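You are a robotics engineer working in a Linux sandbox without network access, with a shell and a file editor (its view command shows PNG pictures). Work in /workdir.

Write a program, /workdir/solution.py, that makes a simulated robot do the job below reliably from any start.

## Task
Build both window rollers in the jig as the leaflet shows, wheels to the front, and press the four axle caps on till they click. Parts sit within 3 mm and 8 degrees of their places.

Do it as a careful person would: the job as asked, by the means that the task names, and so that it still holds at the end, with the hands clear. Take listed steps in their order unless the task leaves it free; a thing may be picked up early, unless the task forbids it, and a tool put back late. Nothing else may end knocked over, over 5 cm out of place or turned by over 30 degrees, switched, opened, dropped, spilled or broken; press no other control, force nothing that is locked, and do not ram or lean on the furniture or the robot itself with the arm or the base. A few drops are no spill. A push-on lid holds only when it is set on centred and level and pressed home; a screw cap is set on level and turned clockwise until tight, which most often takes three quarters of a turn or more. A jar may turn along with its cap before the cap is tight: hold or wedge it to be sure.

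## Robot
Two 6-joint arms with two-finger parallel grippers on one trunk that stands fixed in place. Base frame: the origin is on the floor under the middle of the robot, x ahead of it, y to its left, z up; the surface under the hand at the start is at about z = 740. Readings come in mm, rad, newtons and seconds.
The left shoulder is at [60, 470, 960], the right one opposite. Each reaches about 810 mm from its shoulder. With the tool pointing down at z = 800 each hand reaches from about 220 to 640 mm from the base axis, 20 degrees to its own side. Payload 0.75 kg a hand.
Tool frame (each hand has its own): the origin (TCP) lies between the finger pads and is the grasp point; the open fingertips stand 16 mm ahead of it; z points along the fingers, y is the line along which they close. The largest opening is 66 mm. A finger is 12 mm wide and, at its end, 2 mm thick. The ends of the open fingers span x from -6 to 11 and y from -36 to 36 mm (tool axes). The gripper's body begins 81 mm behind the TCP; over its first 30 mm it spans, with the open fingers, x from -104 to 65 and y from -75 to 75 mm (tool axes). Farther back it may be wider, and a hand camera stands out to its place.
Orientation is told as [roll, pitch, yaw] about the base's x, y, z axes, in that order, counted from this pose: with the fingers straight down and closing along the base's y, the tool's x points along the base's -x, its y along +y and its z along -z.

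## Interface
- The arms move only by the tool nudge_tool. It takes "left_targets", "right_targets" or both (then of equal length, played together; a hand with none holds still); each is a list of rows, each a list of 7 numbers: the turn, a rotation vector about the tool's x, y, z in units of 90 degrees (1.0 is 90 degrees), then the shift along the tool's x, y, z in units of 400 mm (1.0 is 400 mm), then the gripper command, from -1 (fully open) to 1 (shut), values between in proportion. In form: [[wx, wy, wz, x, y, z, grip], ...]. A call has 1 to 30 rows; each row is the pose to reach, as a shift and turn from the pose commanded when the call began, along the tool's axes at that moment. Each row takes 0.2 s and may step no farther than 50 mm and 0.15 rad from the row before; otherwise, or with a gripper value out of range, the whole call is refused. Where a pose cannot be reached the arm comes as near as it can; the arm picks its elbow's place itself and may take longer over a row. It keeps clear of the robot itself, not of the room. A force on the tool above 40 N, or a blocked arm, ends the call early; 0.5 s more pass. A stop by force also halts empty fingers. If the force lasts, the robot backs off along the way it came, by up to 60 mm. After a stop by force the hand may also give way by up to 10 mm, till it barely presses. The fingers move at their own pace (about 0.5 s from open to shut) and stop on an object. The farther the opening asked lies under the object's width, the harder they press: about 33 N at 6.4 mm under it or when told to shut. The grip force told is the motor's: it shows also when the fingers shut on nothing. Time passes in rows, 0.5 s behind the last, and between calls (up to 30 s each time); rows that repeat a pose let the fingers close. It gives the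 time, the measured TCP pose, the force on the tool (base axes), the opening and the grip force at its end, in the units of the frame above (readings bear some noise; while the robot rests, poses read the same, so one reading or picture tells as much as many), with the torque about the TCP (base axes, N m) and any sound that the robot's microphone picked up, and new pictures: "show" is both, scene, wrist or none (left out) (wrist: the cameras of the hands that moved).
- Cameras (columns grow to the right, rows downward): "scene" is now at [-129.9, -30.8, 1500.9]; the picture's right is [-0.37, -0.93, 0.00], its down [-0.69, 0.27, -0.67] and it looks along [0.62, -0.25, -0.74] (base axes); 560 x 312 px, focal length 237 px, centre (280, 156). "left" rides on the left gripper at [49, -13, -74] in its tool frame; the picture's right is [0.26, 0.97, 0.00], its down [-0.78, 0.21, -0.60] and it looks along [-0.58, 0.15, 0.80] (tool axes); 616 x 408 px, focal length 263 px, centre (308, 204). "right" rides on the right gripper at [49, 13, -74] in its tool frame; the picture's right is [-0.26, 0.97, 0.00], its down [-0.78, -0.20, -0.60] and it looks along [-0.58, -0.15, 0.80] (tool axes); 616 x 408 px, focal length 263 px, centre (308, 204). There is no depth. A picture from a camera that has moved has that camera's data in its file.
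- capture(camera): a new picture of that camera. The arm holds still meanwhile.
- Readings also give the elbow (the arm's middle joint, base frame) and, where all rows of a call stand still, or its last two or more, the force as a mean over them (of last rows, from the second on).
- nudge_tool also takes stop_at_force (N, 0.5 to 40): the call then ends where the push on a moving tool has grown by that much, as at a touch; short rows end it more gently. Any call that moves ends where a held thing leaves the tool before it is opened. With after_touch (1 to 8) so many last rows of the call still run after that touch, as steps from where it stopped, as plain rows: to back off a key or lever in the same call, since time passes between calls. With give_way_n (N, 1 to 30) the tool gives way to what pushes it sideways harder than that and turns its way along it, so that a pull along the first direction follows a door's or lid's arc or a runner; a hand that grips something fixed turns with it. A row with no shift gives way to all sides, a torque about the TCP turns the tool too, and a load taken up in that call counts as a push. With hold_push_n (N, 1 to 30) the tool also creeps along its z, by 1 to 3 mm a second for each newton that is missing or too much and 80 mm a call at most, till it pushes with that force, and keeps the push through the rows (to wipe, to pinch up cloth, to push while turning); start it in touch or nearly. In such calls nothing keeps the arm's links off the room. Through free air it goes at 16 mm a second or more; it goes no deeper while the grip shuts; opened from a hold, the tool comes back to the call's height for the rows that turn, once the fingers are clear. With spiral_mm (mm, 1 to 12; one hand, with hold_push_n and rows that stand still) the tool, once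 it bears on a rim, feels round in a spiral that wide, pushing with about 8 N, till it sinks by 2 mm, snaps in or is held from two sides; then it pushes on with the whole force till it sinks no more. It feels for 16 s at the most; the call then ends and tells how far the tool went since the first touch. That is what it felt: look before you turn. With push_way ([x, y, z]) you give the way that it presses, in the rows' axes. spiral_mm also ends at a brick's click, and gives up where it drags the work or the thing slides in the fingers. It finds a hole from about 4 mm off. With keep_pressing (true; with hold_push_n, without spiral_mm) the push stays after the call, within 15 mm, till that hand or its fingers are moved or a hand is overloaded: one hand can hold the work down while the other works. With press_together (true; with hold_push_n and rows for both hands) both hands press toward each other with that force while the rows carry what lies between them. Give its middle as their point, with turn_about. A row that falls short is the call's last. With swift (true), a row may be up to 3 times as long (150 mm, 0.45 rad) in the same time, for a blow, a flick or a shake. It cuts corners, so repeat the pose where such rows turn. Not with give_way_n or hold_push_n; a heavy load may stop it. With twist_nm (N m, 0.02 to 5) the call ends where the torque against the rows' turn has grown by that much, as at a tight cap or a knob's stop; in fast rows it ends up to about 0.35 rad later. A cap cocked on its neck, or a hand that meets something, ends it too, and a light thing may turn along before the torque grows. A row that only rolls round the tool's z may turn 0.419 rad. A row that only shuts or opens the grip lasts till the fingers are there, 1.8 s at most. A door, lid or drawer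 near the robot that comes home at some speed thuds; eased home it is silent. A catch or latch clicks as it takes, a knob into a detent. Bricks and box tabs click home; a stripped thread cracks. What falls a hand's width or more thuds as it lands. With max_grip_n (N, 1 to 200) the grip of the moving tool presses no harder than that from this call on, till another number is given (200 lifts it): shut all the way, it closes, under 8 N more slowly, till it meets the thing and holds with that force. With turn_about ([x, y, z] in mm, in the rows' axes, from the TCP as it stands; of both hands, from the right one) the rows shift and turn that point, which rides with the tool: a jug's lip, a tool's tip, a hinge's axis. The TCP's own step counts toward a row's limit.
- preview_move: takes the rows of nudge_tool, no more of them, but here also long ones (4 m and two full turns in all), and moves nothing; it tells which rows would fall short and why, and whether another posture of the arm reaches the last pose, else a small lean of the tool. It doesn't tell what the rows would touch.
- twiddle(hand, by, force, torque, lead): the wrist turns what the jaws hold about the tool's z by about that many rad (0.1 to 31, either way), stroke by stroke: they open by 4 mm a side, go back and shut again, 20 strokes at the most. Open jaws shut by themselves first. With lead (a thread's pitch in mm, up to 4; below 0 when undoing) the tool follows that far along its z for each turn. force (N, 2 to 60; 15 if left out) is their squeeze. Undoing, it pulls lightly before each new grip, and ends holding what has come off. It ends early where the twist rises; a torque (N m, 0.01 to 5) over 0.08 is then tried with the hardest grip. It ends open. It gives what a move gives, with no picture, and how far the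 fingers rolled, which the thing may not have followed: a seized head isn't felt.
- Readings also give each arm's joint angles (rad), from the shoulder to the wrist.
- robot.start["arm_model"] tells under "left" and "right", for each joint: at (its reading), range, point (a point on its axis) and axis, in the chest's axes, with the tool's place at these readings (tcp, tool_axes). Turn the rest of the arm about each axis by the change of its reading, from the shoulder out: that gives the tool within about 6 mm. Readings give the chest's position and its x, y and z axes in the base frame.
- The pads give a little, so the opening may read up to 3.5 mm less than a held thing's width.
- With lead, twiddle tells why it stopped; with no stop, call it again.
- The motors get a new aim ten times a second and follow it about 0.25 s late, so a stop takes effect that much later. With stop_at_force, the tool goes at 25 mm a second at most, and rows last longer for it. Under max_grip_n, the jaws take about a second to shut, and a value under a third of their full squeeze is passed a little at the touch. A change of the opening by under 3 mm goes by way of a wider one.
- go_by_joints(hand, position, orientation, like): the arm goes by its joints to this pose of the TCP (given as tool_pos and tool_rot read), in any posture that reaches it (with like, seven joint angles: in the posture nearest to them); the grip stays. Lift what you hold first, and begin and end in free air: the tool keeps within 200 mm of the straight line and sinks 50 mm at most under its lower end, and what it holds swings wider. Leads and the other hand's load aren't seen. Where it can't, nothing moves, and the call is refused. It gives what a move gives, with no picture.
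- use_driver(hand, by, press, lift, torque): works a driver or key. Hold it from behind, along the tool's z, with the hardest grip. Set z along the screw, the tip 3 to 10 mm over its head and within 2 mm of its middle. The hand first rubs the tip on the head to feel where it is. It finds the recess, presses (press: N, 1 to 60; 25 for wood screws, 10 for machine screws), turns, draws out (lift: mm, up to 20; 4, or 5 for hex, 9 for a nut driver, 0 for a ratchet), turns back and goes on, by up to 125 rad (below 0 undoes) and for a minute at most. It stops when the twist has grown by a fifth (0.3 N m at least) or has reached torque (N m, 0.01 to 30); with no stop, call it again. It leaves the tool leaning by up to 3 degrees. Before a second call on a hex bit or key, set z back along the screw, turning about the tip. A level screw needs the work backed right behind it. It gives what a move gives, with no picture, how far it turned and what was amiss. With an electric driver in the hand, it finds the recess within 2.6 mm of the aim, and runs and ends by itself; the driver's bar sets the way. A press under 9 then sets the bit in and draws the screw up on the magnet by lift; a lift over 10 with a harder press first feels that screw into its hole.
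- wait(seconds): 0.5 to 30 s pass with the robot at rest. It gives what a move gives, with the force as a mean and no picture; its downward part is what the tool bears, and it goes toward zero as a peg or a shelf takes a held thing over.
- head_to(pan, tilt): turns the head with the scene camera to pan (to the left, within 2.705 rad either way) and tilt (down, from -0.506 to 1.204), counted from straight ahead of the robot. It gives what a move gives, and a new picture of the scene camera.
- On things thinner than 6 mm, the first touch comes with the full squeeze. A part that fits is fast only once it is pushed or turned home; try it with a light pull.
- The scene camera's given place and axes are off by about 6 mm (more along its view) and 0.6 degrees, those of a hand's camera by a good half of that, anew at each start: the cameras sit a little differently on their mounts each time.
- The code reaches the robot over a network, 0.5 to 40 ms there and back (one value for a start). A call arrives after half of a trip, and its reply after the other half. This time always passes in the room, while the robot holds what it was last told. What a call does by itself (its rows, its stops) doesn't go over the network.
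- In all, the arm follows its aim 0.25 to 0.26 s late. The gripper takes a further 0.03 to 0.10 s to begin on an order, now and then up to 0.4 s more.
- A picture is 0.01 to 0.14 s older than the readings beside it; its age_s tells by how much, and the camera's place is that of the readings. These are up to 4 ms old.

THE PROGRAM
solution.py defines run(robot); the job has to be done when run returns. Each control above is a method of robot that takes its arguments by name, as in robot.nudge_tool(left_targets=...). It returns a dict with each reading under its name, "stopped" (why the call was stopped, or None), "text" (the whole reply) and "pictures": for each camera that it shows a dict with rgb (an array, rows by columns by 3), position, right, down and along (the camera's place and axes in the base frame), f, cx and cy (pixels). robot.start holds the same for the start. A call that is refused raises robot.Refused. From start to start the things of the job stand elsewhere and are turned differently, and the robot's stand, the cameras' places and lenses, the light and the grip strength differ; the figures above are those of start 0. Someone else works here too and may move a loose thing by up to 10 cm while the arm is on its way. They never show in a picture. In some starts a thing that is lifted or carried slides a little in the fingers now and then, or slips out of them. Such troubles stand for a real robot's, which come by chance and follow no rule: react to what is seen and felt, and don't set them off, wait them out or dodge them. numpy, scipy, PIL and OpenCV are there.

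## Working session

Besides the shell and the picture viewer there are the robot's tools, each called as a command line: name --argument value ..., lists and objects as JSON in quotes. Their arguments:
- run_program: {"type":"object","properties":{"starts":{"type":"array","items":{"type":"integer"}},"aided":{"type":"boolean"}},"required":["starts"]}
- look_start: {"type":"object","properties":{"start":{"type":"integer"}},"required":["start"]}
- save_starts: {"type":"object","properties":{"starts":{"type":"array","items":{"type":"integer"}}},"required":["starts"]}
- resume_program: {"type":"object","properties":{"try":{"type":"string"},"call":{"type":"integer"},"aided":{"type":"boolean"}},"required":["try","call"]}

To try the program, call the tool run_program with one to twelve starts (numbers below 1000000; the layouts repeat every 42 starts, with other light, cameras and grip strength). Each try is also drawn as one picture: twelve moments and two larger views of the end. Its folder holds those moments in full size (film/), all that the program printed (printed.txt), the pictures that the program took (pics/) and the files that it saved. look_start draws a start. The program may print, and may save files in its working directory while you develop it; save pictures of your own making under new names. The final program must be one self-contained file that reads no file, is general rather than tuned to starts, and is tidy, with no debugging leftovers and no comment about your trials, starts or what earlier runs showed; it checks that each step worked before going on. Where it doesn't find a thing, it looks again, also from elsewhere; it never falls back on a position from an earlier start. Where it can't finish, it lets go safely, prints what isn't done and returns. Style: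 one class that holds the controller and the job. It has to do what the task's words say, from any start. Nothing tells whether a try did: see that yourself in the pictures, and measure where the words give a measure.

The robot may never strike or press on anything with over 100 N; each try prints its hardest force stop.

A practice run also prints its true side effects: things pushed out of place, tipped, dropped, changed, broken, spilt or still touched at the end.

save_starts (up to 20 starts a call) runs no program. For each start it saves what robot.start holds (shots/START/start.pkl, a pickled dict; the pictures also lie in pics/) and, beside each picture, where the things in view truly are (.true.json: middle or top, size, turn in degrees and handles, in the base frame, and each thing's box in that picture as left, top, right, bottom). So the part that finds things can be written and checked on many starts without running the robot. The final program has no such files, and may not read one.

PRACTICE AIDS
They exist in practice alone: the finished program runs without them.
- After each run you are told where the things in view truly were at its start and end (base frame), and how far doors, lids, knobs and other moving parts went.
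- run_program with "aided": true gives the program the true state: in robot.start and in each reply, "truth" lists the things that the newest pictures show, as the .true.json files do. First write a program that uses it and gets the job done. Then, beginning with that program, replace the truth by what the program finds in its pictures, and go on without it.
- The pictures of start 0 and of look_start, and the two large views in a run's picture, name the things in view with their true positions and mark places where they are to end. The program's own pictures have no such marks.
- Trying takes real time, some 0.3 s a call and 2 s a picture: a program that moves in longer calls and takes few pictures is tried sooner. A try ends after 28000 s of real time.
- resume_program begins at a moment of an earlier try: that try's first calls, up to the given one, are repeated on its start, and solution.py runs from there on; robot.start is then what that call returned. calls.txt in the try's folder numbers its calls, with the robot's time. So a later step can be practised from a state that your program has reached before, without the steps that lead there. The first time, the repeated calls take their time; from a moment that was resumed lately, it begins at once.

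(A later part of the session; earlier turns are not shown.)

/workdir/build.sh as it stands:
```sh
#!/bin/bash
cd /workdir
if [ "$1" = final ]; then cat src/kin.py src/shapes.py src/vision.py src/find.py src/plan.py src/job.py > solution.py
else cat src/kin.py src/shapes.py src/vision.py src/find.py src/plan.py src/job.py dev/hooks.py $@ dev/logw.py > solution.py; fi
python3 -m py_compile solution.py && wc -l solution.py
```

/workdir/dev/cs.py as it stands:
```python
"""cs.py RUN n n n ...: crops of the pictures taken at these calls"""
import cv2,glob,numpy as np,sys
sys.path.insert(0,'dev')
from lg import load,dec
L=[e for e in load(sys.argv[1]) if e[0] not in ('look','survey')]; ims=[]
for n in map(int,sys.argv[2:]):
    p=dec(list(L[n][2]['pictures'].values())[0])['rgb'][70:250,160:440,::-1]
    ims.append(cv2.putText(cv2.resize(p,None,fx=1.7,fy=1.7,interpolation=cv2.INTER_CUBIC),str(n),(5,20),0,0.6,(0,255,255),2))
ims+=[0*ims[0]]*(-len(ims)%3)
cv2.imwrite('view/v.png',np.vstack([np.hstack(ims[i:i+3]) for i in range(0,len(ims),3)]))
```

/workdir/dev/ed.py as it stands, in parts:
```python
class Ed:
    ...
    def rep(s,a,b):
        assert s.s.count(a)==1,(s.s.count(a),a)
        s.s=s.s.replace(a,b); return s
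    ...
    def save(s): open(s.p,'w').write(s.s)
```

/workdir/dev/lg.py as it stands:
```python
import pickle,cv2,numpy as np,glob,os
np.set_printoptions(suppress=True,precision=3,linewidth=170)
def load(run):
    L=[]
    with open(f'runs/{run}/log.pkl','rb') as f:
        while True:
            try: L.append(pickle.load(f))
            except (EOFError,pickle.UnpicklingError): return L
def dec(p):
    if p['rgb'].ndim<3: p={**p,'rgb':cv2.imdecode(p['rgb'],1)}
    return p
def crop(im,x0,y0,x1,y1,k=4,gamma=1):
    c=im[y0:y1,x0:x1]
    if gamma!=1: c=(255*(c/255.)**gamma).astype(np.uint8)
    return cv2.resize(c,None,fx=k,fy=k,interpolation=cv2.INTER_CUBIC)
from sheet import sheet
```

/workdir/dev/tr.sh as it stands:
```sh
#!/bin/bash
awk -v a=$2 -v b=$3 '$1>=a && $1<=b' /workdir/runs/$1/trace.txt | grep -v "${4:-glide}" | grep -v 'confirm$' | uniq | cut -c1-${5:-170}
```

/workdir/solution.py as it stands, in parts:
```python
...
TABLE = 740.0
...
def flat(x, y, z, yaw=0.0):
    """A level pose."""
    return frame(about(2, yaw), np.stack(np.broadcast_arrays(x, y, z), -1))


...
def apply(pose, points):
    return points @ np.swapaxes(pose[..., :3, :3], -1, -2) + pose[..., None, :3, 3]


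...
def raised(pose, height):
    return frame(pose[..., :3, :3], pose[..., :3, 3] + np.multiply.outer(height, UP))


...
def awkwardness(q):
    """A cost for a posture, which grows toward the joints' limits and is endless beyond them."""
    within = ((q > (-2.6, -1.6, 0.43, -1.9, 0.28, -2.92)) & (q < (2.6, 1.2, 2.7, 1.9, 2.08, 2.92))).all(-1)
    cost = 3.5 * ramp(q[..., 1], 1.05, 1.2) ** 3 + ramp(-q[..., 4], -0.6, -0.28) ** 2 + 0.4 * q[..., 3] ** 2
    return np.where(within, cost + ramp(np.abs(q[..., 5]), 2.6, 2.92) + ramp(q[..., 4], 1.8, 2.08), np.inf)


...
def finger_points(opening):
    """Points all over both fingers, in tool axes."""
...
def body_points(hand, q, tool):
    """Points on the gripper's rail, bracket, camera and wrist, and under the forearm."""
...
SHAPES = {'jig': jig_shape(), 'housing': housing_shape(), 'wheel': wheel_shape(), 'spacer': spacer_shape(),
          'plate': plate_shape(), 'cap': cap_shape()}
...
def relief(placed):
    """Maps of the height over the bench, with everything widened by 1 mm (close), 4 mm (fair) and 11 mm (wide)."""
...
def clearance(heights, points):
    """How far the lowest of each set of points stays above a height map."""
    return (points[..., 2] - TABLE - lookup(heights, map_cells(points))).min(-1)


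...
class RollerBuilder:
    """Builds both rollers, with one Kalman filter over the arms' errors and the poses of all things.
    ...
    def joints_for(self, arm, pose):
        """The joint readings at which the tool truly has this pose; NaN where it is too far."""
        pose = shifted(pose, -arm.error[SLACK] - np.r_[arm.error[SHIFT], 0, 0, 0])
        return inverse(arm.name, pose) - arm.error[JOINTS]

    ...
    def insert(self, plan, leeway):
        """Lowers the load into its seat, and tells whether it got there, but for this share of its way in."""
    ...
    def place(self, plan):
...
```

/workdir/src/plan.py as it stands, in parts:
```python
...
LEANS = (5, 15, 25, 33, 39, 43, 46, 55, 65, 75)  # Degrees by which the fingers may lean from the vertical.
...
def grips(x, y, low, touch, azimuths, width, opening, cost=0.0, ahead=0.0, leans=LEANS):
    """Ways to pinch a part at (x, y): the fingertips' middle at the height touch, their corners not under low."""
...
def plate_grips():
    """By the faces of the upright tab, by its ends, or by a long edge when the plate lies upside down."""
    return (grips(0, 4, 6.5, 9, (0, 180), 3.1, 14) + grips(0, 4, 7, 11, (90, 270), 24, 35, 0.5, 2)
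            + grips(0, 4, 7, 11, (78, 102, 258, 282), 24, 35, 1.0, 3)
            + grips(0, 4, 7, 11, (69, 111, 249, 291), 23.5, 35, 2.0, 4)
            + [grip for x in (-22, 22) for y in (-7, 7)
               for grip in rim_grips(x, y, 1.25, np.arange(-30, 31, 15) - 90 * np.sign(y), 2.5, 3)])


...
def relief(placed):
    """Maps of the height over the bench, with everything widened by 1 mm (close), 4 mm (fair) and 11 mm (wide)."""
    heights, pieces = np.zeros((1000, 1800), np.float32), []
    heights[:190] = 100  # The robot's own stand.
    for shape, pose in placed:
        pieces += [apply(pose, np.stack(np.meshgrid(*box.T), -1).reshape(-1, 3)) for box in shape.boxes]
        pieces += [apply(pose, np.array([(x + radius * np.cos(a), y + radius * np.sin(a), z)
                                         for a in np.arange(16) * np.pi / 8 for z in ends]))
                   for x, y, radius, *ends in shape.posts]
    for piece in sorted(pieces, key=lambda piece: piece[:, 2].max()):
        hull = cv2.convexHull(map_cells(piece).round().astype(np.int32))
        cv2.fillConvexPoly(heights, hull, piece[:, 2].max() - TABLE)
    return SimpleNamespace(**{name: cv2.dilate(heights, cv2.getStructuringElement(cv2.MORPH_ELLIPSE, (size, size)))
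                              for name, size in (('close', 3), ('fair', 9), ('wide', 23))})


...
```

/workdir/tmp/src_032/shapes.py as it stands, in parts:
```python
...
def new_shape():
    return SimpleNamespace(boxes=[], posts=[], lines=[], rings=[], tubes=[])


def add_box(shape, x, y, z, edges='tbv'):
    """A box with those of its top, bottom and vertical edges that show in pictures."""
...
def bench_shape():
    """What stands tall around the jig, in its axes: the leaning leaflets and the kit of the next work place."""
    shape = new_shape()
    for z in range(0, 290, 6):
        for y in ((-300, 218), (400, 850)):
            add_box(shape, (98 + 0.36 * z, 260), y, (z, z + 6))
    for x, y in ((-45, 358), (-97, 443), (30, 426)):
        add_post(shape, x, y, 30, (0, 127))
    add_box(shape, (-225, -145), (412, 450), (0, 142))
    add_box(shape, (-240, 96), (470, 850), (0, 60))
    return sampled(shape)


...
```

```bash
cd /workdir && cat > dev/ins2.py <<'E'
import re,sys,glob,collections
rows=[]
for f in sorted(glob.glob('runs/0[1-9][0-9]_start*/trace.txt')):
    if int(f[5:8])<17 or f[5:8]=='034': continue
    kind=None; seq=None
    for l in open(f):
        w=l.split()
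        if len(w)<2: continue
        if w[1]=='PLAN': kind=w[2]; g=w[5]+w[6]
        if kind!=sys.argv[1]: continue
        if w[1]=='insert': seq=[]; rows.append([f[5:8]+'_'+f.split('start')[1].split('/')[0]+':'+w[0],g,seq,'?'])
        elif w[1]=='slide': err=[float(x) for x in l[l.index('[')+1:l.index(']')].split()]
        elif seq is not None and w[1]=='lower': seq.append((float(w[5]),round((err[0]**2+err[1]**2)**.5,1)))
        elif seq is not None and w[1] in ('align','release','MISHAP'): rows[-1][3]=w[1]; seq=None
        if w[1]=='MISHAP' and rows and int(w[0])-int(rows[-1][0].split(':')[1]) in range(12): rows[-1][3]+=' !'+l.strip()[-14:]
rows=[r for r in rows if r[2]]
print(len(rows))
for r in sorted(rows,key=lambda r:r[2][0][0]):
    if r[2][0][0]>float(sys.argv[2]) and r[2][0][0]<float(sys.argv[3]) or '!' in r[3]: print(r[0],r[1],*['%.1f/%.1f'%x for x in r[2]],r[3])
E
python dev/ins2.py plate 7 10.8
```

```text
216
019_257:316 w24az78 -1.8/3.8 align !te slipped out
033_436:354 w24az111 4.4/0.9 1.8/0.2 release !e measured one
033_464:684 w24az102 5.5/0.1 1.2/0.2 release !re it was seen
021_314:493 w24az102 6.0/1.7 4.0/1.1 3.4/2.1 MISHAP !does not go in
025_326:427 w24az111 6.8/2.5 5.6/4.7 align !te slipped out
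027_349:386 w3az180 6.9/0.7 4.1/2.4 4.0/2.5 MISHAP !does not go in
029_361:401 w3az180 7.1/0.4 0.4/1.0 release
025_334:334 w3az0 7.2/0.9 0.2/0.9 release
020_311:369 w24az90 7.3/3.0 align
033_405:385 w24az102 7.3/0.3 -0.4/0.6 release
020_311:379 w24az90 7.4/0.7 0.7/1.1 release
028_355:289 w3az180 7.4/1.5 1.2/1.4 release
033_422:593 w24az111 7.4/0.9 6.0/4.5 4.6/4.3 align !te slipped out
018_224:275 w3az180 7.5/0.5 0.3/0.5 release
024_319:396 w24az90 7.5/1.0 0.8/1.8 release
029_360:1080 w3az0 7.5/0.7 1.5/0.3 release
033_394:292 w24az102 7.5/1.5 0.2/1.7 release
025_329:348 w24az90 7.8/0.4 0.2/0.6 release
033_436:328 w24az102 7.8/0.2 1.7/0.8 release
024_319:425 w24az90 7.9/0.9 -0.4/1.2 release
029_359:229 w24az90 7.9/0.5 2.9/0.8 release
028_357:405 w3az180 8.0/0.8 1.0/1.1 release
021_316:416 w24az90 8.1/1.2 0.1/1.7 release
020_302:331 w3az0 8.2/0.4 0.8/1.5 release
025_326:374 w24az90 8.2/1.0 2.0/1.1 release
028_354:301 w3az180 8.2/0.4 1.2/1.4 release
033_390:350 w3az0 8.2/0.7 -0.3/0.5 release
021_314:530 w24az111 8.6/1.4 3.7/1.4 0.0/1.7 release
025_338:545 w24az111 8.7/1.7 7.6/3.8 align !te slipped out
025_334:327 w3az0 8.8/2.0 9.2/6.8 align
033_420:367 w3az180 8.8/0.5 1.1/0.8 release
019_266:314 w3az180 8.9/1.1 1.8/1.5 release
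024_323:445 w24az90 9.0/2.0 0.5/1.2 release
025_326:488 w24az111 9.0/1.9 2.3/1.8 align !te slipped out
027_349:473 w24az90 9.1/1.4 2.7/2.2 1.1/2.2 release
033_422:533 w24az111 9.1/2.2 5.4/2.6 2.8/1.8 align !te slipped out
025_334:320 w3az0 9.3/1.5 8.9/3.6 align
028_356:410 w24az111 9.3/2.3 7.4/3.9 align
029_364:362 w24az102 9.3/2.3 2.4/2.9 align
029_360:1012 w3az0 9.4/1.4 8.4/2.9 align
020_307:373 w24az90 9.7/0.6 8.7/1.7 7.9/2.3 align
033_422:433 w24az111 9.7/1.3 3.0/1.0 align !te slipped out
033_422:707 w24az111 9.7/0.6 7.9/2.9 align !te slipped out
020_310:428 w24az102 9.9/2.5 9.3/4.0 align
025_338:477 w24az78 9.9/1.7 7.2/3.5 align
033_422:776 w24az111 9.9/0.4 1.8/0.4 release
018_210:417 w24az102 10.1/1.7 -0.3/0.4 release
028_357:432 w24az102 10.1/2.2 9.5/3.4 align
021_316:410 w24az90 10.2/2.7 align
033_405:345 w24az90 10.2/1.4 8.2/5.0 align
027_344:356 w24az90 10.3/3.1 align
025_335:352 w24az90 10.5/2.9 align
028_352:423 w24az111 10.8/1.4 align !te slipped out
033_452:440 w24az111 10.8/4.5 align !te slipped out
```

```bash
cd /workdir && dev/tr.sh 034_start452 136 170 "glide\|slide\|look " 120 | grep -v "align$\|insert$"; dev/tr.sh 034_start464 322 352 "glide\|slide\|look " 120 | grep -v "align$\|insert$"; dev/tr.sh 034_start520 108 160 "glide\|slide\|look " 120 | grep -v "align$\|insert$"
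```

```text
 137   held [-7.79 -1.34 18.93] tilt [0.64 0.82] w 23.2
 137 place
 139  fly right [ 0.77  1.12  0.7  -0.51  0.62 -2.41] err [ 1  0  4 -5 -2 14]
 140   held [-7.86 -1.24 18.78] tilt [-0.33  0.15] w 23.2
 142    held [-7.73 -1.17 18.18] tilt [-0.58  0.19] w 23.2
 144    held [-7.7  -1.14 18.38] tilt [ 0.5  -0.38] w 23.2
 146    held [-7.7  -1.11 18.44] tilt [ 0.52 -0.71] w 23.2
 147   lower to 17.8 got 23.2 [-2.0, -2.4, 1.3]
 148    held [-7.74 -1.07 18.45] tilt [ 0.55 -0.98] w 23.2
 149   lower to 13.8 got 7.9 [1.2, 0.6, 0.6]
 150   lower to 5.8 got 5.9 [-7.1, -7.9, 2.3]
 151   lower to -1.5 got 2.1 [-4.7, -4.2, 2.9]
 151  CYCLE D 0 in True
 153    held [-7.78 -1.07 18.43] tilt [ 0.58 -0.91] w 23.0
 154   lower to 17.8 got 18.6 [-5.4, -4.0, 0.1]
 155    held [-7.76 -1.15 18.53] tilt [ 0.42 -0.43] w 23.0
 156   lower to 13.8 got 13.4 [-7.0, -8.2, 2.3]
 157   lower to 5.8 got 5.5 [-7.8, -7.4, 1.7]
 158   lower to -1.5 got 2.0 [-8.5, -7.7, 2.6]
 158  CYCLE D 1 in True
 160    held [-7.92 -1.16 18.45] tilt [0.44 0.13] w 22.8
 162    held [-7.85 -1.25 18.46] tilt [-0.1  -0.08] w 22.8
 164    held [-7.94 -1.14 18.44] tilt [ 0.27 -0.62] w 22.8
 165   lower to 17.8 got 19.8 [-5.9, -6.7, 1.3]
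 166    held [-8.04 -1.   18.48] tilt [ 1.05 -0.68] w 22.8
 167   lower to 13.8 got 13.1 [-0.1, -1.0, 0.2]
 168   lower to 5.8 got 5.5 [-7.0, -7.2, 1.5]
 169   lower to -1.5 got 1.4 [-2.0, -2.7, 0.7]
 169  CYCLE D 2 in True
 322  open 0 22.9
 324   held [-9.09 -1.75 19.54] tilt [0.71 0.95] w 22.9
 324 place
 326  fly right [ 0.77  1.1   0.74 -0.52  0.59 -2.33] err [ 2  7 -9  0  6  2]
 327   held [-9.3  -1.51 18.97] tilt [0.31 1.34] w 22.9
 329    held [-9.38 -1.49 19.27] tilt [0.41 0.26] w 22.9
 330   lower to 17.8 got 19.4 [-6.5, -7.7, 1.2]
 331    held [-9.47 -1.45 19.41] tilt [ 1.19 -0.55] w 22.9
 332   lower to 13.8 got 14.2 [-1.1, -0.5, -0.4]
 333   lower to 5.8 got 5.7 [-7.2, -8.2, 2.1]
 334   lower to -1.5 got -0.2 [-6.8, -6.9, 3.2]
 334  CYCLE D 0 in True
 336    held [-9.61 -1.5  19.2 ] tilt [ 0.6  -0.17] w 22.9
 337   lower to 17.8 got 18.5 [-7.4, -6.8, 2.0]
 338    held [-9.58 -1.55 19.3 ] tilt [0.48 0.56] w 22.9
 339   lower to 13.8 got 15.7 [-2.7, -2.9, 1.2]
 340   lower to 5.8 got 5.8 [-2.3, -2.8, 0.8]
 341   lower to -1.5 got -0.1 [-4.5, -5.1, 1.6]
 341  CYCLE D 1 in True
 343    held [-9.53 -1.65 19.4 ] tilt [ 0.9  -0.26] w 22.9
 344   lower to 17.8 got 18.9 [-4.2, -3.8, 1.1]
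 345    held [-9.59 -1.69 19.56] tilt [ 0.73 -0.11] w 22.9
 346   lower to 13.8 got 13.9 [0.2, -1.1, 1.6]
 347   lower to 5.8 got 4.1 [-7.1, -6.6, 1.5]
 348   lower to -1.5 got -0.6 [-9.7, -8.5, 3.2]
 348  CYCLE D 2 in True
 350   held [-9.54 -1.87 19.46] tilt [0.91 0.33] w 22.9
 350  CYCLE D 3 over
 350  MISHAP place test over
 350 VARIANT A
 350 free_hand
 351  open 0 22.9
 110  open 35 35.3
 114  open 0 23.2
 115    TEXT stopped in row 7 (right hand): the held thing left the tool; the commanded pose is now the measured one
 115 free_hand
 116  open 0 0.0
 117  open 6.0 5.9
 119  open 66.0 66.0
 120 search
 121  fly right [ 0.72  0.69  0.93 -0.31  1.32 -2.05] err [ -2   6 -11   0  12  -3]
 122   ADD plate [ 581.6 -146.   740.  -174.1] 0.70
 122 PLAN plate right grip w24 az111 lean46 cost 4.6 [460.8   9.4 739.9 -98.5] -> [619.3 -10.8 770.9 -90.1] seat clock 2
 124 pick
 125  fly right [ 1.04  0.82  1.3  -0.98  0.69 -1.56] err [  1  -4 -10   8   2 -12]
 129  open 35 34.7
 137  open 0 22.9
 139   held [-8.09 -1.45 18.33] tilt [0.28 0.38] w 22.9
 139 place
 141  fly right [ 0.76  1.12  0.7  -0.48  0.63 -2.38] err [  1  -8  24 -17  -9  18]
 142   held [-8.05 -1.51 18.39] tilt [-0.11  0.44] w 22.9
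 144    held [-8.05 -1.52 18.33] tilt [-0.26  0.39] w 22.9
 146    held [-8.05 -1.51 18.3 ] tilt [-0.36  0.07] w 22.9
 147   lower to 17.8 got 19.3 [-7.0, -8.5, 1.0]
 148    held [-8.15 -1.57 18.46] tilt [ 0.64 -1.55] w 22.9
 149   lower to 13.8 got 13.1 [1.8, 2.2, 1.0]
 150   lower to 5.8 got 7.4 [-2.7, -3.9, 1.6]
 151   lower to -1.5 got 0.9 [-5.4, -6.2, 2.7]
 151  CYCLE D 0 in True
 153    held [-7.54 -1.53 18.76] tilt [ 0.75 -1.12] w 22.6
 155    held [-7.4  -1.58 18.76] tilt [ 0.21 -0.06] w 22.6
 156   lower to 17.8 got 18.6 [2.4, 3.8, -0.6]
 157    held [-7.34 -1.63 18.72] tilt [ 0.67 -0.21] w 22.6
 158   lower to 13.8 got 14.3 [3.3, 4.1, -0.3]
 159      TEXT stopped in row 7 (right hand): the held thing left the tool; the commanded pose is now the measured one
 159 VARIANT A
 159 free_hand
 160  open 0 0.0
```

```bash
cd /workdir && grep -n "BENCH\|STEEP" src/*.py | cut -c1-150; cat dev/plantest.py | head -50; ls shots | head -50 | tr '\n' ' '; sed -n 516,632p src/job.py
```

```text
src/job.py:113:        return relief(placed + [(BENCH, self.jig.pose if self.jig else flat(470, -100, TABLE))])
src/job.py:230:        (near, far), (right, left) = BENCH_AREA
src/job.py:238:        hidden = covered(BENCH, eye, coarse.reshape(-1, 3), 0).reshape(coarse.shape[:2])
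src/job.py:470:        on_bench = (points[..., :2] - self.jig.pose[:2, 3] > np.array(BENCH_AREA)[:, 0] + 22).all((1, 2))
src/job.py:482:        final = extra + np.tile([np.inf if grip.lean > STEEP else 0 for grip in facts.grips], 2)
src/job.py:758:        if plan.grip.lean > STEEP:  # The part stands on its edge, and may lean on a finger.
src/plan.py:6:STEEP = np.radians(50)  # With more lean, a part can be picked up but not be set down level.
src/plan.py:84:    rot = turn(edge / np.linalg.norm(edge) * (grip.lean - 0.66) * (grip.lean > STEEP))
src/shapes.py:133:BENCH = bench_shape()
src/shapes.py:134:BENCH_AREA = ((-242, 245), (-293, 410))  # The ranges of x and y, in the jig's axes.
from ana import *
import sys,time
for f in ('plan','job'): exec(open(f'src/{f}.py').read())
A=pickle.load(open('dev/all.pkl','rb'))
for s in map(int,sys.argv[1:]):
    (jx,jy),T=A[s]; b=RollerBuilder(SimpleNamespace(start={})); t0=time.time(); out=[]
    b.jig=b.new_thing('jig',SHAPES['jig'],flat(jx,jy,740.),np.ones(6)); b.things=[b.jig]
    for t in T:
        if t['name'] in KIND: k=KIND[t['name']]; b.things.append(b.new_thing(k,SHAPES[k],flat(*t['centre'][:2],740.,np.radians(t['yaw'])),np.ones(6)))
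    for kind,F in KINDS.items():
        seats=[SimpleNamespace(on=t,pose=p) for t in b.things if t.kind==F.on for p in F.seats]
        for it in range(10):
            parts=[t for t in b.things if t.kind==kind and not t.seat]
            if not seats or not parts: break
            try: p=b.plan(kind,parts,seats)
            except RuntimeError as e: out.append('FAIL '+kind+str([(t.pose[:2,3]-(jx,jy)) for t in parts])); break
            gi=[g is p.grip for g in F.grips].index(True)
            out.append(f"{kind[:2]}{p.arm.name[0].upper()}{np.degrees(np.arctan2(p.grip.pose[1,1],p.grip.pose[0,1])-np.pi/2+np.pi)%360:.0f}/{np.degrees(np.arccos(-p.grip.pose[2,2])):.0f}{'' if p.seat else '~'}:{p.cost:.1f}")
            p.part.pose=p.seat.on.pose@p.seat.pose if p.seat else p.goal; p.part.seat=p.seat
            seats=[x for x in seats if x is not p.seat]
            for a in b.arms: a.parked=a is not p.arm
    print(s,(jx,jy),len(b.things),f'{time.time()-t0:.0f}s',*out,flush=True)
0 1 10 11 12 13 14 15 16 17 18 19 2 20 21 22 23 24 25 26 27 28 29 3 30 31 32 33 34 35 36 37 38 39 4 40 41 42 43 5 6 7 8 9     # Finding the jig and the parts.

    def vantage(self, arm, point, distance):
        """The best clear posture from which to see a point about that far beyond the fingers, if there is one."""
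        rots = leaning(*np.mgrid[0:2 * np.pi:np.pi / 12, 0.1:0.75:0.1].reshape(2, -1))
        tools = frame(rots, point - rots @ (-0.2 * distance, 0, distance))
        q = self.joints_for(arm, tools)
        cost = awkwardness(q) + 0.3 * np.abs(q - self.joints(arm)).sum(1) + 4 * (1 + rots[:, 2, 2])
        q, tools, cost = (each[np.isfinite(cost)] for each in (q, tools, cost))
        points = np.concatenate([apply(tools, finger_points(WIDE)), body_points(arm.name, q, tools)], 1)
        cost[clearance(self.reliefs().wide, points) < 20] = np.inf
        return q[cost.argmin()] if np.isfinite(cost).any() else None

    def look_at(self, arm, point, distance):
        """Takes a picture of a point from about that far beyond the fingers, if the arm can."""
        q = self.vantage(arm, point, distance)
        if q is None:
            return None
        arm.opening = WIDE
        self.fly(arm, q)
        view = self.picture(arm)
        if not arm.calibrated:
            self.calibrate(arm, view)
        return view

    def calibrate(self, arm, view):
        """Finds the camera's place on the hand from how it sees the open fingers."""
        fingers = self.new_thing('fingers', finger_shape(WIDE), np.eye(4), [0.2, 0.2, 0.3, 0.002, 0.002, 0.002], arm)
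        fit = self.sight(arm, view, fingers)
        if fit and fit.good:
            self.learn(fit)
            arm.calibrated = True
            view.mask = finger_mask(view, self.mount(arm), WIDE)
            self.place_view(arm, view)

    def find_jig(self, view, around, step, spread):
        """The best fit of the jig in a picture, sought from a grid of places."""
        axes = twist_axes(view.back[:3, :3])
        fits = [match(view, SHAPES['jig'], view.back @ around @ flat(x, y, 0), axes @ np.diag(spread) ** 2 @ axes.T)
                for x, y in step * np.mgrid[-1:2, -2:3].reshape(2, -1).T]
        return max((fit for fit in fits if fit and fit.edges.share > 0.5 and fit.score > 0.42),
                   key=lambda fit: fit.score, default=None)

    def spot_jig(self):
        """Finds roughly where the jig stands, which tells where the bench and the leaflet are."""
        for x, y in ((560, 20), (510, -70), (510, 70)):
            for arm in self.arms:
                view = self.look_at(arm, np.array([x, y, TABLE]), 290)
                fit = view and self.find_jig(view, flat(530, 0, TABLE), 65, [18, 18, 10, 0.05, 0.05, 0.06])
                if fit:
                    self.jig = SimpleNamespace(pose=flat(*(np.linalg.inv(view.back) @ fit.pose)[:2, 3], TABLE))
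                    self.look(arm, view)
                    return
        raise RuntimeError('the jig was not found')

    def measure_jig(self):
        """Measures the jig from near by, with a camera whose place is known from the parts around it."""
        rough = self.jig.pose
        for distance in (170, 140, 220):
            for arm in sorted(self.arms, key=lambda arm: arm.parked):
                view = self.look_at(arm, rough[:3, 3], distance)
                fit = view and self.find_jig(self.look(arm, view), rough, 14, [7, 7, 1.5, 0.006, 0.006, 0.03])
                jig = fit and fit.score > 0.5 and self.add(arm, view, 'jig', fit)
                if jig:
                    self.jig = jig
                    return
        raise RuntimeError('the jig could not be measured')

    def survey(self):
        """Finds the parts and the jig, and brings both cameras into agreement with them."""
        self.spread, self.things, self.jig = np.diag(np.tile(ARM_SPREAD, 2) ** 2), [], None
        for arm in self.arms:
            arm.error, arm.calibrated = np.zeros_like(arm.error), False
            self.sync(arm)
        self.spot_jig()
        for arm, spots in zip(self.arms, OUTLOOKS):
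            for x, y in spots:
                view = self.look_at(arm, self.jig.pose[:3, 3] + (x, y, 0), 220)
                if view:
                    self.look(arm, view)
        self.measure_jig()

    def inspect(self, spot, distance):
        """Looks at a spot with the nearer hand; lists that arm with its view, or nothing if neither gets there."""
        for arm in sorted(self.arms, key=lambda arm: np.linalg.norm(spot - SHOULDER[arm.name]) + 150 * arm.parked):
            view = self.look_at(arm, spot, distance)
            if view:
                return [(arm, self.look(arm, view))]
        return []

    def hunt(self, kind, spot):
        """Looks at a spot from several sides for a part that has fallen and may lie any way up."""
        seen, shape = [], SHAPES[kind]
        for shift, distance in (((0, 0, 0), 170), ((-25, 30, 0), 110), ((-25, -30, 0), 130)):
            if self.missing(kind):
                seen += self.inspect(spot + shift + self.chance.normal(0, 5, 3), distance)
        if seen and self.missing(kind):
            clues = [self.clue(arm, view, kind) for arm, view in seen]
            pose = unearth(clues, shape, self.things, self.reliefs().close, self.chance)
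            if pose is not None:
                if KINDS[kind].two_faced and pose[2, 2] < 0.5 * pose[0, 2]:
                    pose = pose @ frame(about(0, np.pi), shape.height * UP)
                self.things.append(self.new_thing(kind, shape, pose, [1.5, 1.5, 2, 0.06, 0.06, 0.06], on=self.jig))

    def search(self, kind):
        """Looks over the bench until no part of a kind is missing: for one that stands, then for a fallen one."""
        middle = self.jig.pose[:3, 3]
        spots = [self.lost_at, middle + 15 * UP] + [middle + (x, y, 0) for side in OUTLOOKS for x, y in side]
        spots.sort(key=lambda spot: np.linalg.norm(spot - self.lost_at))
        for spot in spots:
            if self.missing(kind):
                self.inspect(spot, 200)
        for spot in spots:
            self.hunt(kind, spot)

    # Taking a part.
```

```bash
cd /workdir && cp -r src tmp/src_033 && python - <<'E'
import sys; sys.path.insert(0,'dev')
from ed import Ed
Ed('shapes.py').rep('''    """What stands tall around the jig, in its axes: the leaning leaflets and the kit of the next work place."""
    shape = new_shape()
''','''    """What is around the jig, in its axes: the drop before the bench, the leaning leaflets and the neighbour's kit."""
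    shape = new_shape()
    add_box(shape, (-450, -250), (-293, 380), (-41, -40))
''').save()
Ed('plan.py').rep('''    heights[:190] = 100  # The robot's own stand.
''','').rep('''piece[:, 2].max() - TABLE)
    return Simple''','''piece[:, 2].max() - TABLE)
    heights[:190] = 100  # The robot's own stand.
    return Simple''').rep('''STEEP = np.radians(50)  # With more lean, a part can be picked up but not be set down level.''',
'''STEEP = np.radians(54.5)  # With more lean, a part can be picked up but not be set down level.''').rep(
'''            + grips(0, 4, 7, 11, (78, 102, 258, 282), 24, 35, 1.0, 3)
            + grips(0, 4, 7, 11, (69, 111, 249, 291), 23.5, 35, 2.0, 4)
''','''            + grips(0, 4, 7, 11, (78, 102, 258, 282), 24, 35, 1.0, 3, LEANS + (50, 54))
            + grips(0, 4, 7, 11, (69, 111, 249, 291), 23.5, 35, 5.0, 4)  # So askew, the tab may twist round.
''').save()
E
awk 'length>120' src/*.py; (python dev/plantest.py 2 16 32 0 27 > tmp/pt1.txt &  python dev/plantest.py 28 37 12 13 7 5 > tmp/pt2.txt; wait); cat tmp/pt1.txt tmp/pt2.txt | sed -E 's/ (ho|wh|ca)[LR][^ ]*//g'
python - <<'E'
import sys,numpy as np,cv2
sys.path.insert(0,'dev'); sys.path.insert(0,'.')
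from lg import load,dec
import solution as S
ims=[]
for run in ('033_start422','033_start390','033_start391'):
    L=load(run); calls=[e for e in L if e[0] not in ('look','survey')]; best=[]
    looks=[o for n,_,o in L if n=='look']
    jig=[p for k,h,p,s in looks[-1]['things'] if k=='jig'][0]
    pts=S.apply(jig,np.array([[-242,y,0] for y in range(-290,400,10)],float))
    for o in looks[8:]:
        p=list(calls[o['n']][2]['pictures'].values())[0]
        c=S.apply(o['back'],pts); uv=c[:,:2]/c[:,2:]*p['f']+(p['cx'],p['cy'])
        ok=(c[:,2]>0)&(uv[:,0]>0)&(uv[:,0]<616)&(uv[:,1]>0)&(uv[:,1]<200)
        best.append((ok.sum(),o['n'],uv[ok],p))
    n,_,uv,p=max(best,key=lambda b:b[:2]); im=dec(p)['rgb'][:,:,::-1].copy()
    for u in uv: cv2.circle(im,tuple(u.round().astype(int)),1,(0,0,255),-1)
    ims.append(im)
cv2.imwrite('view/v.png',np.hstack(ims))
E
```

```text
2 (585, -4) 15 11s spR90/39:1.7 spL0/5~:6.7 spR135/46:5.1 plR0/5~:2.8 plR102/33:1.2 plR111/46:10.2
16 (585, -4) 15 8s spR90/39:2.1 spL0/15~:6.6 spR135/46:5.1 plR102/33:1.3 plR111/46:8.4
32 (585, -4) 14 15s spR0/15~:2.7 spR90/39:1.1 spL0/15~:6.7 spR135/46:5.1 plR90/43:2.8 plR78/15~:11.1 plR111/46:8.2
0 (585, -54) 15 6s spR0/25:0.8 spL90/25~:3.9 spR90/43:2.4 plR180/25:0.9 plR180/15~:3.3 plR102/39:1.7
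27 (585, -54) 15 6s spR90/25:0.2 spR0/15~:3.4 spR90/43:1.9 plR90/25:0.6 plR102/39:1.7
28 (585, -54) 14 5s spR90/25:0.2 plR180/33:0.3 plR180/15~:3.2 plR102/39:1.6
37 (585, -54) 15 7s spR90/25:0.1 spR90/43:3.1 plR90/25:0.9 plR0/5~:3.0 plR102/39:1.4
12 (585, 46) 14 11s spL0/33:0.4 spR0/5~:4.7 spL45/39:3.1 plL180/15~:2.0 plL0/33:0.4 plR0/15~:5.0 plL78/39:2.3
13 (585, -104) 15 6s spR0/15:0.1 spL90/5~:2.1 spR90/33:0.5 plR180/15:0.4 plR0/15~:2.2 plR90/33:0.7
7 (535, -54) 15 2s spR90/15:0.1 spR90/39:0.5 plR180/15:0.1 plR90/33:0.7
5 (535, -4) 15 6s spL90/25:0.3 spR125/33:3.8 plR180/25:0.6 plR78/25~:4.1 plR102/39:1.5
```

View /workdir/view/v.png

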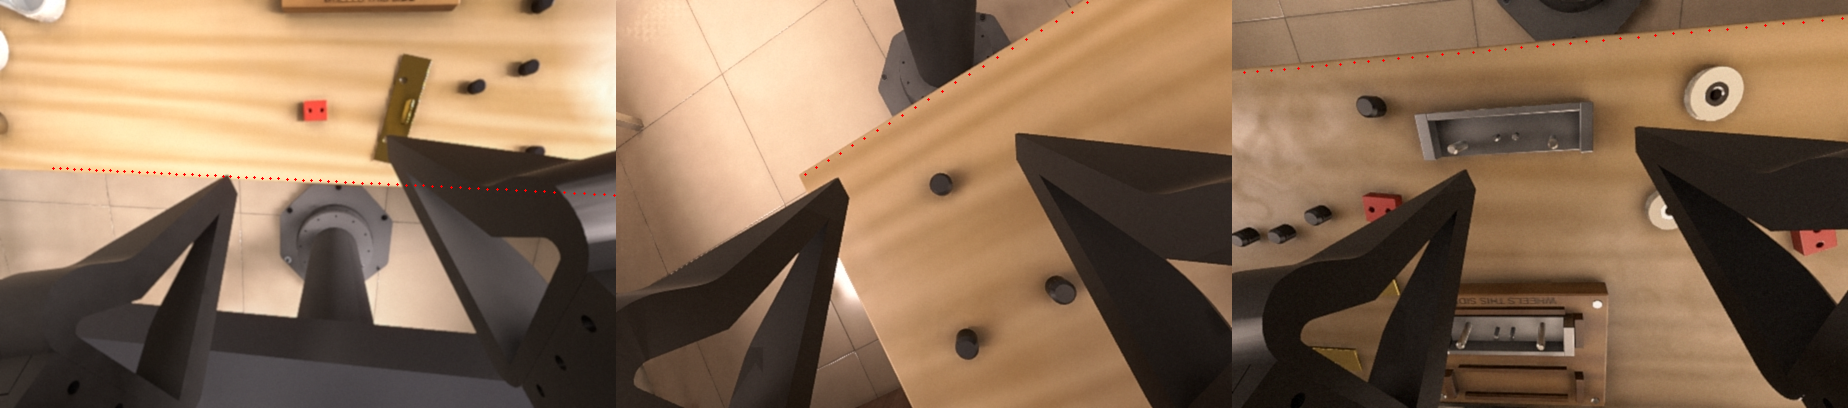

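```bash
cd /workdir && ./build.sh final >/dev/null && cat > dev/reach3.py <<'E'
import sys,numpy as np,pickle
sys.path.insert(0,'.')
import solution as S
from types import SimpleNamespace as N
np.set_printoptions(suppress=True,precision=2,linewidth=200)
errs=pickle.load(open('tmp/errs.pkl','rb'))
B=S.RollerBuilder(N(start={}))
for skew in (12,14):
    for lean in (50,52,54,56,58):
        g=S.grips(0,4,7,11,[90+skew],24,35,0,3,leans=[lean])[0]
        for run,e,jig in errs[:5:4]:
            arm=B.arms[1]; arm.error=e[arm.name].copy(); arm.error[S.SLACK]=0
            hs=[jig@S.flat(x,0,16,-np.pi/2) for x in (34,-34)]
            maps=S.relief([(S.SHAPES['jig'],jig),(S.BENCH,jig),(S.SHAPES['plate'],hs[1]@S.flat(0,0,14.7))]+[(S.SHAPES['housing'],h) for h in hs])
            seat=hs[0]@S.flat(0,0,14.7); t=seat@g.pose
            q=B.joints_for(arm,t); q2=B.joints_for(arm,S.raised(t,66))
            fing=S.apply(t,S.finger_points(29)); body=S.body_points('right',q,t)
            print(skew,lean,q,q2[1:3],'%.1f %.1f'%(S.awkwardness(q),S.awkwardness(q2)),'fing %.1f %.1f'%(S.clearance(maps.close,fing),S.clearance(maps.fair,fing)),'body %.1f %.1f'%(S.clearance(maps.fair,body),S.clearance(maps.wide,body)))
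E
python dev/reach3.py; cp tmp/final_032.py solution.py
```

```text
12 50 [ 0.82  1.21  0.67 -0.8   0.65 -1.96] [1.09 0.68] inf 0.3 fing 3.3 2.2 body 32.1 32.1
12 50 [ 0.81  1.24  0.62 -0.75  0.67 -2.02] [1.12 0.64] inf 0.5 fing 3.3 2.2 body 31.9 31.9
12 52 [ 0.83  1.2   0.71 -0.89  0.62 -1.87] [1.08 0.73] inf 0.3 fing 2.6 1.5 body 26.7 26.7
12 52 [ 0.81  1.22  0.67 -0.84  0.64 -1.93] [1.1  0.69] inf 0.3 fing 2.6 1.5 body 26.5 26.5
12 54 [ 0.83  1.19  0.75 -0.98  0.6  -1.78] [1.07 0.77] 3.4 0.3 fing 1.9 0.8 body 21.3 21.3
12 54 [ 0.81  1.21  0.71 -0.93  0.61 -1.84] [1.09 0.74] inf 0.3 fing 1.9 0.8 body 21.1 21.1
12 56 [ 0.83  1.19  0.78 -1.08  0.58 -1.68] [1.06 0.81] 3.2 0.4 fing 1.2 0.1 body 15.9 15.9
12 56 [ 0.82  1.21  0.74 -1.03  0.59 -1.74] [1.08 0.78] inf 0.4 fing 1.2 0.2 body 15.7 15.7
12 58 [ 0.84  1.19  0.81 -1.18  0.57 -1.58] [1.05 0.85] 3.2 0.4 fing 0.6 -0.5 body 10.7 10.7
12 58 [ 0.82  1.2   0.77 -1.14  0.57 -1.64] [1.07 0.82] inf 0.4 fing 0.6 -0.5 body 10.5 10.5
14 50 [ 0.81  1.19  0.71 -0.8   0.61 -1.98] [1.07 0.72] 3.1 0.2 fing 2.2 2.2 body 32.1 32.1
14 50 [ 0.8   1.22  0.66 -0.75  0.63 -2.04] [1.09 0.68] inf 0.3 fing 2.2 2.2 body 31.9 31.9
14 52 [ 0.82  1.18  0.75 -0.89  0.58 -1.89] [1.06 0.77] 2.6 0.2 fing 1.5 1.5 body 26.7 26.7
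14 52 [ 0.8   1.2   0.71 -0.84  0.59 -1.95] [1.08 0.74] inf 0.2 fing 1.5 1.5 body 26.5 26.5
14 54 [ 0.82  1.17  0.79 -0.99  0.55 -1.79] [1.05 0.81] 2.4 0.3 fing 0.8 0.8 body 21.3 21.3
14 54 [ 0.81  1.19  0.75 -0.94  0.56 -1.85] [1.07 0.78] 3.5 0.3 fing 0.8 0.8 body 21.1 21.1
14 56 [ 0.83  1.17  0.82 -1.1   0.53 -1.68] [1.04 0.85] 2.3 0.4 fing 0.1 0.1 body 15.9 15.9
14 56 [ 0.81  1.19  0.78 -1.05  0.54 -1.74] [1.06 0.82] 3.2 0.3 fing 0.2 0.2 body 15.7 15.7
14 58 [ 0.83  1.17  0.85 -1.21  0.52 -1.58] [1.03 0.88] 2.3 0.5 fing -0.5 -0.5 body 10.7 10.7
14 58 [ 0.81  1.19  0.81 -1.16  0.53 -1.63] [1.05 0.86] 3.2 0.4 fing -0.5 -0.5 body 10.5 10.5
```

```bash
cd /workdir && python - <<'E'
import sys; sys.path.insert(0,'dev')
from ed import Ed
Ed('shapes.py').rep('(-450, -250)','(-450, -252)').save()
Ed('plan.py').rep('''24, 35, 1.0, 3, LEANS + (50, 54))
''','''24, 35, 1.0, 3)
            + grips(0, 4, 7, 12.5, (75.5, 104.5), 24, 35, 1.3, 3, (46, 50, 54))
''').save()
E
awk 'length>120' src/*.py; sed -i 's/for skew in (12,14)/for skew in (14.5,)/; s/(50,52,54,56,58)/(50,54)/; s/S.grips(0,4,7,11,/S.grips(0,4,7,12.5,/; s/errs\[:5:4\]/errs/' dev/reach3.py; ./build.sh final >/dev/null; python dev/reach3.py; cp tmp/final_032.py solution.py; (python dev/plantest.py 2 32 > tmp/pt1.txt &  python dev/plantest.py 16 12 0 > tmp/pt2.txt; wait); cat tmp/pt1.txt tmp/pt2.txt | sed -E 's/ (ho|wh|ca)[LR][^ ]*//g'
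```

```text
14.5 50 [ 0.81  1.18  0.72 -0.79  0.6  -1.99] [1.06 0.73] 2.7 0.2 fing 3.7 2.9 body 33.6 33.6
14.5 50 [ 0.81  1.19  0.72 -0.8   0.6  -1.98] [1.07 0.73] 3.0 0.2 fing 4.8 3.7 body 33.3 33.3
14.5 50 [ 0.81  1.2   0.7  -0.78  0.61 -2.07] [1.08 0.71] 3.5 0.2 fing 4.8 3.7 body 33.2 33.2
14.5 50 [ 0.81  1.2   0.69 -0.78  0.61 -2.07] [1.08 0.7 ] 3.7 0.2 fing 4.8 3.7 body 33.2 33.2
14.5 50 [ 0.8   1.21  0.68 -0.74  0.62 -2.05] [1.09 0.69] inf 0.2 fing 3.7 3.7 body 33.4 33.4
14.5 50 [ 0.8   1.2   0.68 -0.75  0.62 -2.03] [1.09 0.7 ] inf 0.2 fing 3.7 3.7 body 33.5 33.5
14.5 50 [ 0.81  1.19  0.7  -0.77  0.62 -2.07] [1.07 0.71] 3.1 0.2 fing 4.8 3.7 body 33.3 33.3
14.5 50 [ 0.81  1.19  0.71 -0.8   0.6  -1.98] [1.07 0.72] 2.9 0.2 fing 4.8 3.7 body 33.3 33.3
14.5 50 [ 0.8   1.2   0.7  -0.76  0.62 -2.02] [1.08 0.71] 3.4 0.2 fing 4.8 3.7 body 33.2 33.2
14.5 54 [ 0.82  1.17  0.8  -0.99  0.54 -1.79] [1.04 0.82] 2.0 0.3 fing 2.3 1.8 body 22.8 22.8
14.5 54 [ 0.82  1.17  0.79 -1.    0.54 -1.78] [1.04 0.82] 2.3 0.3 fing 3.4 2.3 body 22.5 22.5
14.5 54 [ 0.81  1.18  0.78 -0.98  0.55 -1.87] [1.05 0.8 ] 2.6 0.3 fing 3.4 2.3 body 22.3 22.3
14.5 54 [ 0.82  1.18  0.77 -0.97  0.55 -1.88] [1.05 0.8 ] 2.6 0.3 fing 3.4 2.3 body 22.3 22.3
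14.5 54 [ 0.8   1.19  0.76 -0.94  0.55 -1.85] [1.06 0.79] 3.0 0.3 fing 2.3 2.3 body 22.6 22.6
14.5 54 [ 0.81  1.18  0.77 -0.95  0.56 -1.83] [1.06 0.79] 2.9 0.3 fing 2.3 2.3 body 22.7 22.7
14.5 54 [ 0.82  1.17  0.79 -0.96  0.55 -1.88] [1.05 0.81] 2.2 0.3 fing 3.4 2.3 body 22.5 22.5
14.5 54 [ 0.82  1.17  0.79 -0.99  0.54 -1.79] [1.04 0.82] 2.2 0.3 fing 3.4 2.3 body 22.5 22.5
14.5 54 [ 0.81  1.18  0.78 -0.96  0.56 -1.83] [1.05 0.8 ] 2.5 0.3 fing 3.4 2.3 body 22.3 22.3
2 (585, -4) 15 13s spR90/39:1.7 spL0/5~:6.7 spR135/46:5.1 plR0/5~:2.8 plR102/33:1.2 plR180/33~:8.5 plR104/54:5.3
32 (585, -4) 14 15s spR0/15~:2.7 spR90/39:1.1 spL0/15~:6.7 spR135/46:5.1 plR90/43:2.8 plR78/15~:8.3 plR104/54:5.1
16 (585, -4) 15 9s spR90/39:2.1 spL0/15~:6.6 spR135/46:5.1 plR102/33:1.3 plR180/25~:7.0 plR104/54:5.3
12 (585, 46) 14 11s spL0/33:0.4 spR0/5~:4.7 spL45/39:3.1 plL180/15~:2.0 plL0/33:0.4 plR0/15~:5.0 plL78/39:2.3
0 (585, -54) 15 6s spR0/25:0.8 spL90/25~:3.9 spR90/43:2.4 plR180/25:0.9 plR180/15~:3.3 plR102/39:1.7
```

```bash
cd /workdir && python dev/cs.py 033_start464 312 314 320 326 332 612 2>&1 | tail -1; dev/tr.sh 033_start464 605 618 "glide" 140; python dev/creep.py 033_start464 spacer 32 125 | head -16;  python dev/creep.py 033_start422 spacer 32 125
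```

```text
IndexError: list index out of range
 605  look l sp*=0.90/0.9/1 n 15
 605   held [-5.09  0.19 18.55] tilt [0.5  0.09] w 31.0
 605 place
 606  slide err [-2.02  0.69 -0.5 ] z 66.0 dq [ -1 -52  11  -2  45 -18] da [  0 -52   9  -5  44 -20] lag [ 0 37  2  5  0  4]
 608  fly left [-0.7   1.11  0.74 -0.11  0.53 -2.9 ] err [-1  5 -7 -8  9 -4]
 609  look l ho=0.75/0.5/2 ho=0.76/0.3/3 ji=0.83/0.3/2 sp*=0.74/0.8/3 n 15
 609   held [-5.06  0.18 17.92] tilt [-0.1   2.15] w 31.0
 609  align
 610   slide err [-0.3   0.03 -1.03] z 40.0 dq [   0   25   56  -29 -113   62] da [   2   26   51  -38 -105   70] lag [-2 12 -1  6  1 -8]
 611   look l ho=0.76/0.4/2 ho=0.82/0.4/2 ji=0.80/0.3/2 sp*=0.84/0.9/1 n 15
 611    held [-4.86  0.18 17.86] tilt [ 0.21 -0.22] w 31.0
 612    slide err [ 1.3  -2.05  5.15] z 35.6 dq [  0   7 -18  -1   5   3] da [  0   8 -23   0   0   0] lag [-3 11  6  5  5 -5]
 612   lower to 14.9 got 20.0 [-5.2, 4.9, 2.6]
 613   look l ca!0.28/0.4/2 ca!0.34/0.5/1 ho=0.81/0.3/4 ho=0.84/0.4/2 ji=0.83/0.3/2 sp*=0.82/0.9/1 n 15
 613    held [-5.    0.12 17.89] tilt [ 0.52 -0.42] w 31.0
 614    slide err [ 1.05 -1.06  3.88] z 31.6 dq [ 0  8 -1 -1 -4  3] da [ 1 13 -6  0  0  0] lag [-3  7 11  5  1 -1]
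 614   lower to 10.9 got 14.8 [-4.3, 4.1, 1.6]
 614  insert
 615    slide err [ 0.13 -0.36  1.14] z 26.5 dq [ 0 14 -4 -1 -2  0] da [ 0 15 -6  0  0  0] lag [-3  6 12  4 -1 -2]
 615   lower to 5.8 got 6.9 [-6.9, 4.8, 4.4]
 615  release
 616   open 34.3 34.1
 617   slide err [-3.13  1.7  -5.61] z 66.0 dq [  0 -63  32  14  43 -17] da [ -5 -99  28  15  46 -13] lag [ 1 43 16 -7 -4  8]
 618   open 66.0 66.0
 294 PLAN spacer right grip w32 az125 lean43 cost 4.8 [389.7 128.8 740.   89.3] -> [616.2 
   307 618.9 [ 1.  -1.2 -1.4 -0.3 -0.4 -0. ] [ 0.9 -1.1 -2.  -0.3 -0.5 -0.1] 31.3 25.1
   310 624.8 [ 1.  -1.1 -1.5 -0.2 -0.1  0.1] [ 0.9 -1.1 -1.9 -0.2  0.1  0.2] 31.3 25.2
   312 628.4 [ 0.9 -0.8 -1.9  0.7  0.2 -0. ] [ 0.6 -0.6 -3.2  1.6  0.4 -0.2] 31.3 25.5
   314 632.3 [ 0.9 -1.1 -1.8  0.3 -0.  -0. ] [ 0.9 -1.1 -1.7  0.  -0.2 -0.1] 31.0 25.4
   318 639.9 [ 0.9 -1.3 -2.3  0.5  0.2  0. ] [ 0.5 -1.2 -3.9  0.6  0.4  0.1] 31.0 25.2
   320 644.8 [ 0.7 -0.9 -2.8  1.6  0.6  0.1] [ 0.4 -0.6 -4.2  2.6  0.7  0.2] 31.0 24.9
   324 652.0 [ 0.7 -1.1 -2.8  1.   0.4  0.1] [ 0.6 -1.2 -3.   0.4  0.3  0.1] 31.0 24.5
   326 656.8 [ 0.7 -0.9 -3.   1.9  0.5  0.1] [ 0.5 -0.8 -3.8  3.   0.3  0.3] 31.0 25.2
   330 663.9 [ 0.7 -1.1 -2.7  1.1  0.2 -0. ] [ 0.9 -1.2 -1.7  0.2  0.  -0.4] 31.0 25.2
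   332 668.8 [ 0.8 -1.3 -2.9  0.9  0.1 -0.1] [ 0.5 -1.2 -3.8  0.8  0.2 -0.1] 31.0 25.2
 347 PLAN spacer right grip w32 az125 lean43 cost 5.8 [389.4 130.8 740.   88.9] -> [616.  
   360 728.7 [ 0.2  0.  -0.6  0.3  0.  -0.2] [ 0.1  0.1 -1.3  0.4 -0.1 -0.3] 31.0 25.0
   363 734.7 [ 0.2  0.  -0.8  0.3  0.1 -0.3] [ 0.1  0.1 -1.2  0.4  0.2 -0.5] 31.0 24.9
   365 738.4 [ 0.1  0.2 -1.   0.7  0.4 -0.2] [-0.1  0.3 -1.8  1.1  0.6  0.1] 31.0 25.6
   367 742.4 [ 0.1  0.1 -1.   0.6  0.2 -0.3] [ 0.1  0.1 -0.9  0.5  0.1 -0.5] 31.0 25.1
 333 PLAN spacer right grip w32 az125 lean43 cost 5.1 [420.6  36.4 740.   59.8] -> [616.3 
   345 702.5 [ 0.9 -1.2  0.1 -1.2  0.2 -0.3] [ 1.2 -1.2  1.  -1.4  0.2 -0.3] 31.1 33.3
   348 708.8 [ 0.9 -1.2  0.1 -1.2  0.2 -0.3] [ 1.4 -1.5  0.4 -0.8  0.9 -1.9] 24.1 32.7
 381 PLAN spacer right grip w32 az125 lean43 cost 5.1 [ 386.1 -234.8  740.   -30.7] -> [61
   392 793.4 [ 0.5 -1.2 -0.3 -1.8 -4.1 -0.2] [ 0.4 -1.2 -0.3 -1.9 -5.2 -0.6] 31.1 32.8
   396 802.2 [ 0.9 -1.3 -0.1 -1.7 -5.2 -0.5] [ 1.3 -1.4  1.9 -1.6 -5.9 -0.8] 31.1 33.2
   398 805.7 [ 0.3 -0.8 -0.4 -1.7 -5.6 -0.6] [-0.2 -0.6 -2.7 -1.6 -6.2 -0.7] 31.1 32.9
   400 809.6 [ 0.2 -0.7 -0.9 -1.7 -5.7 -1.1] [-0.  -0.5 -2.8 -1.7 -5.9 -2. ] 31.1 32.7
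```

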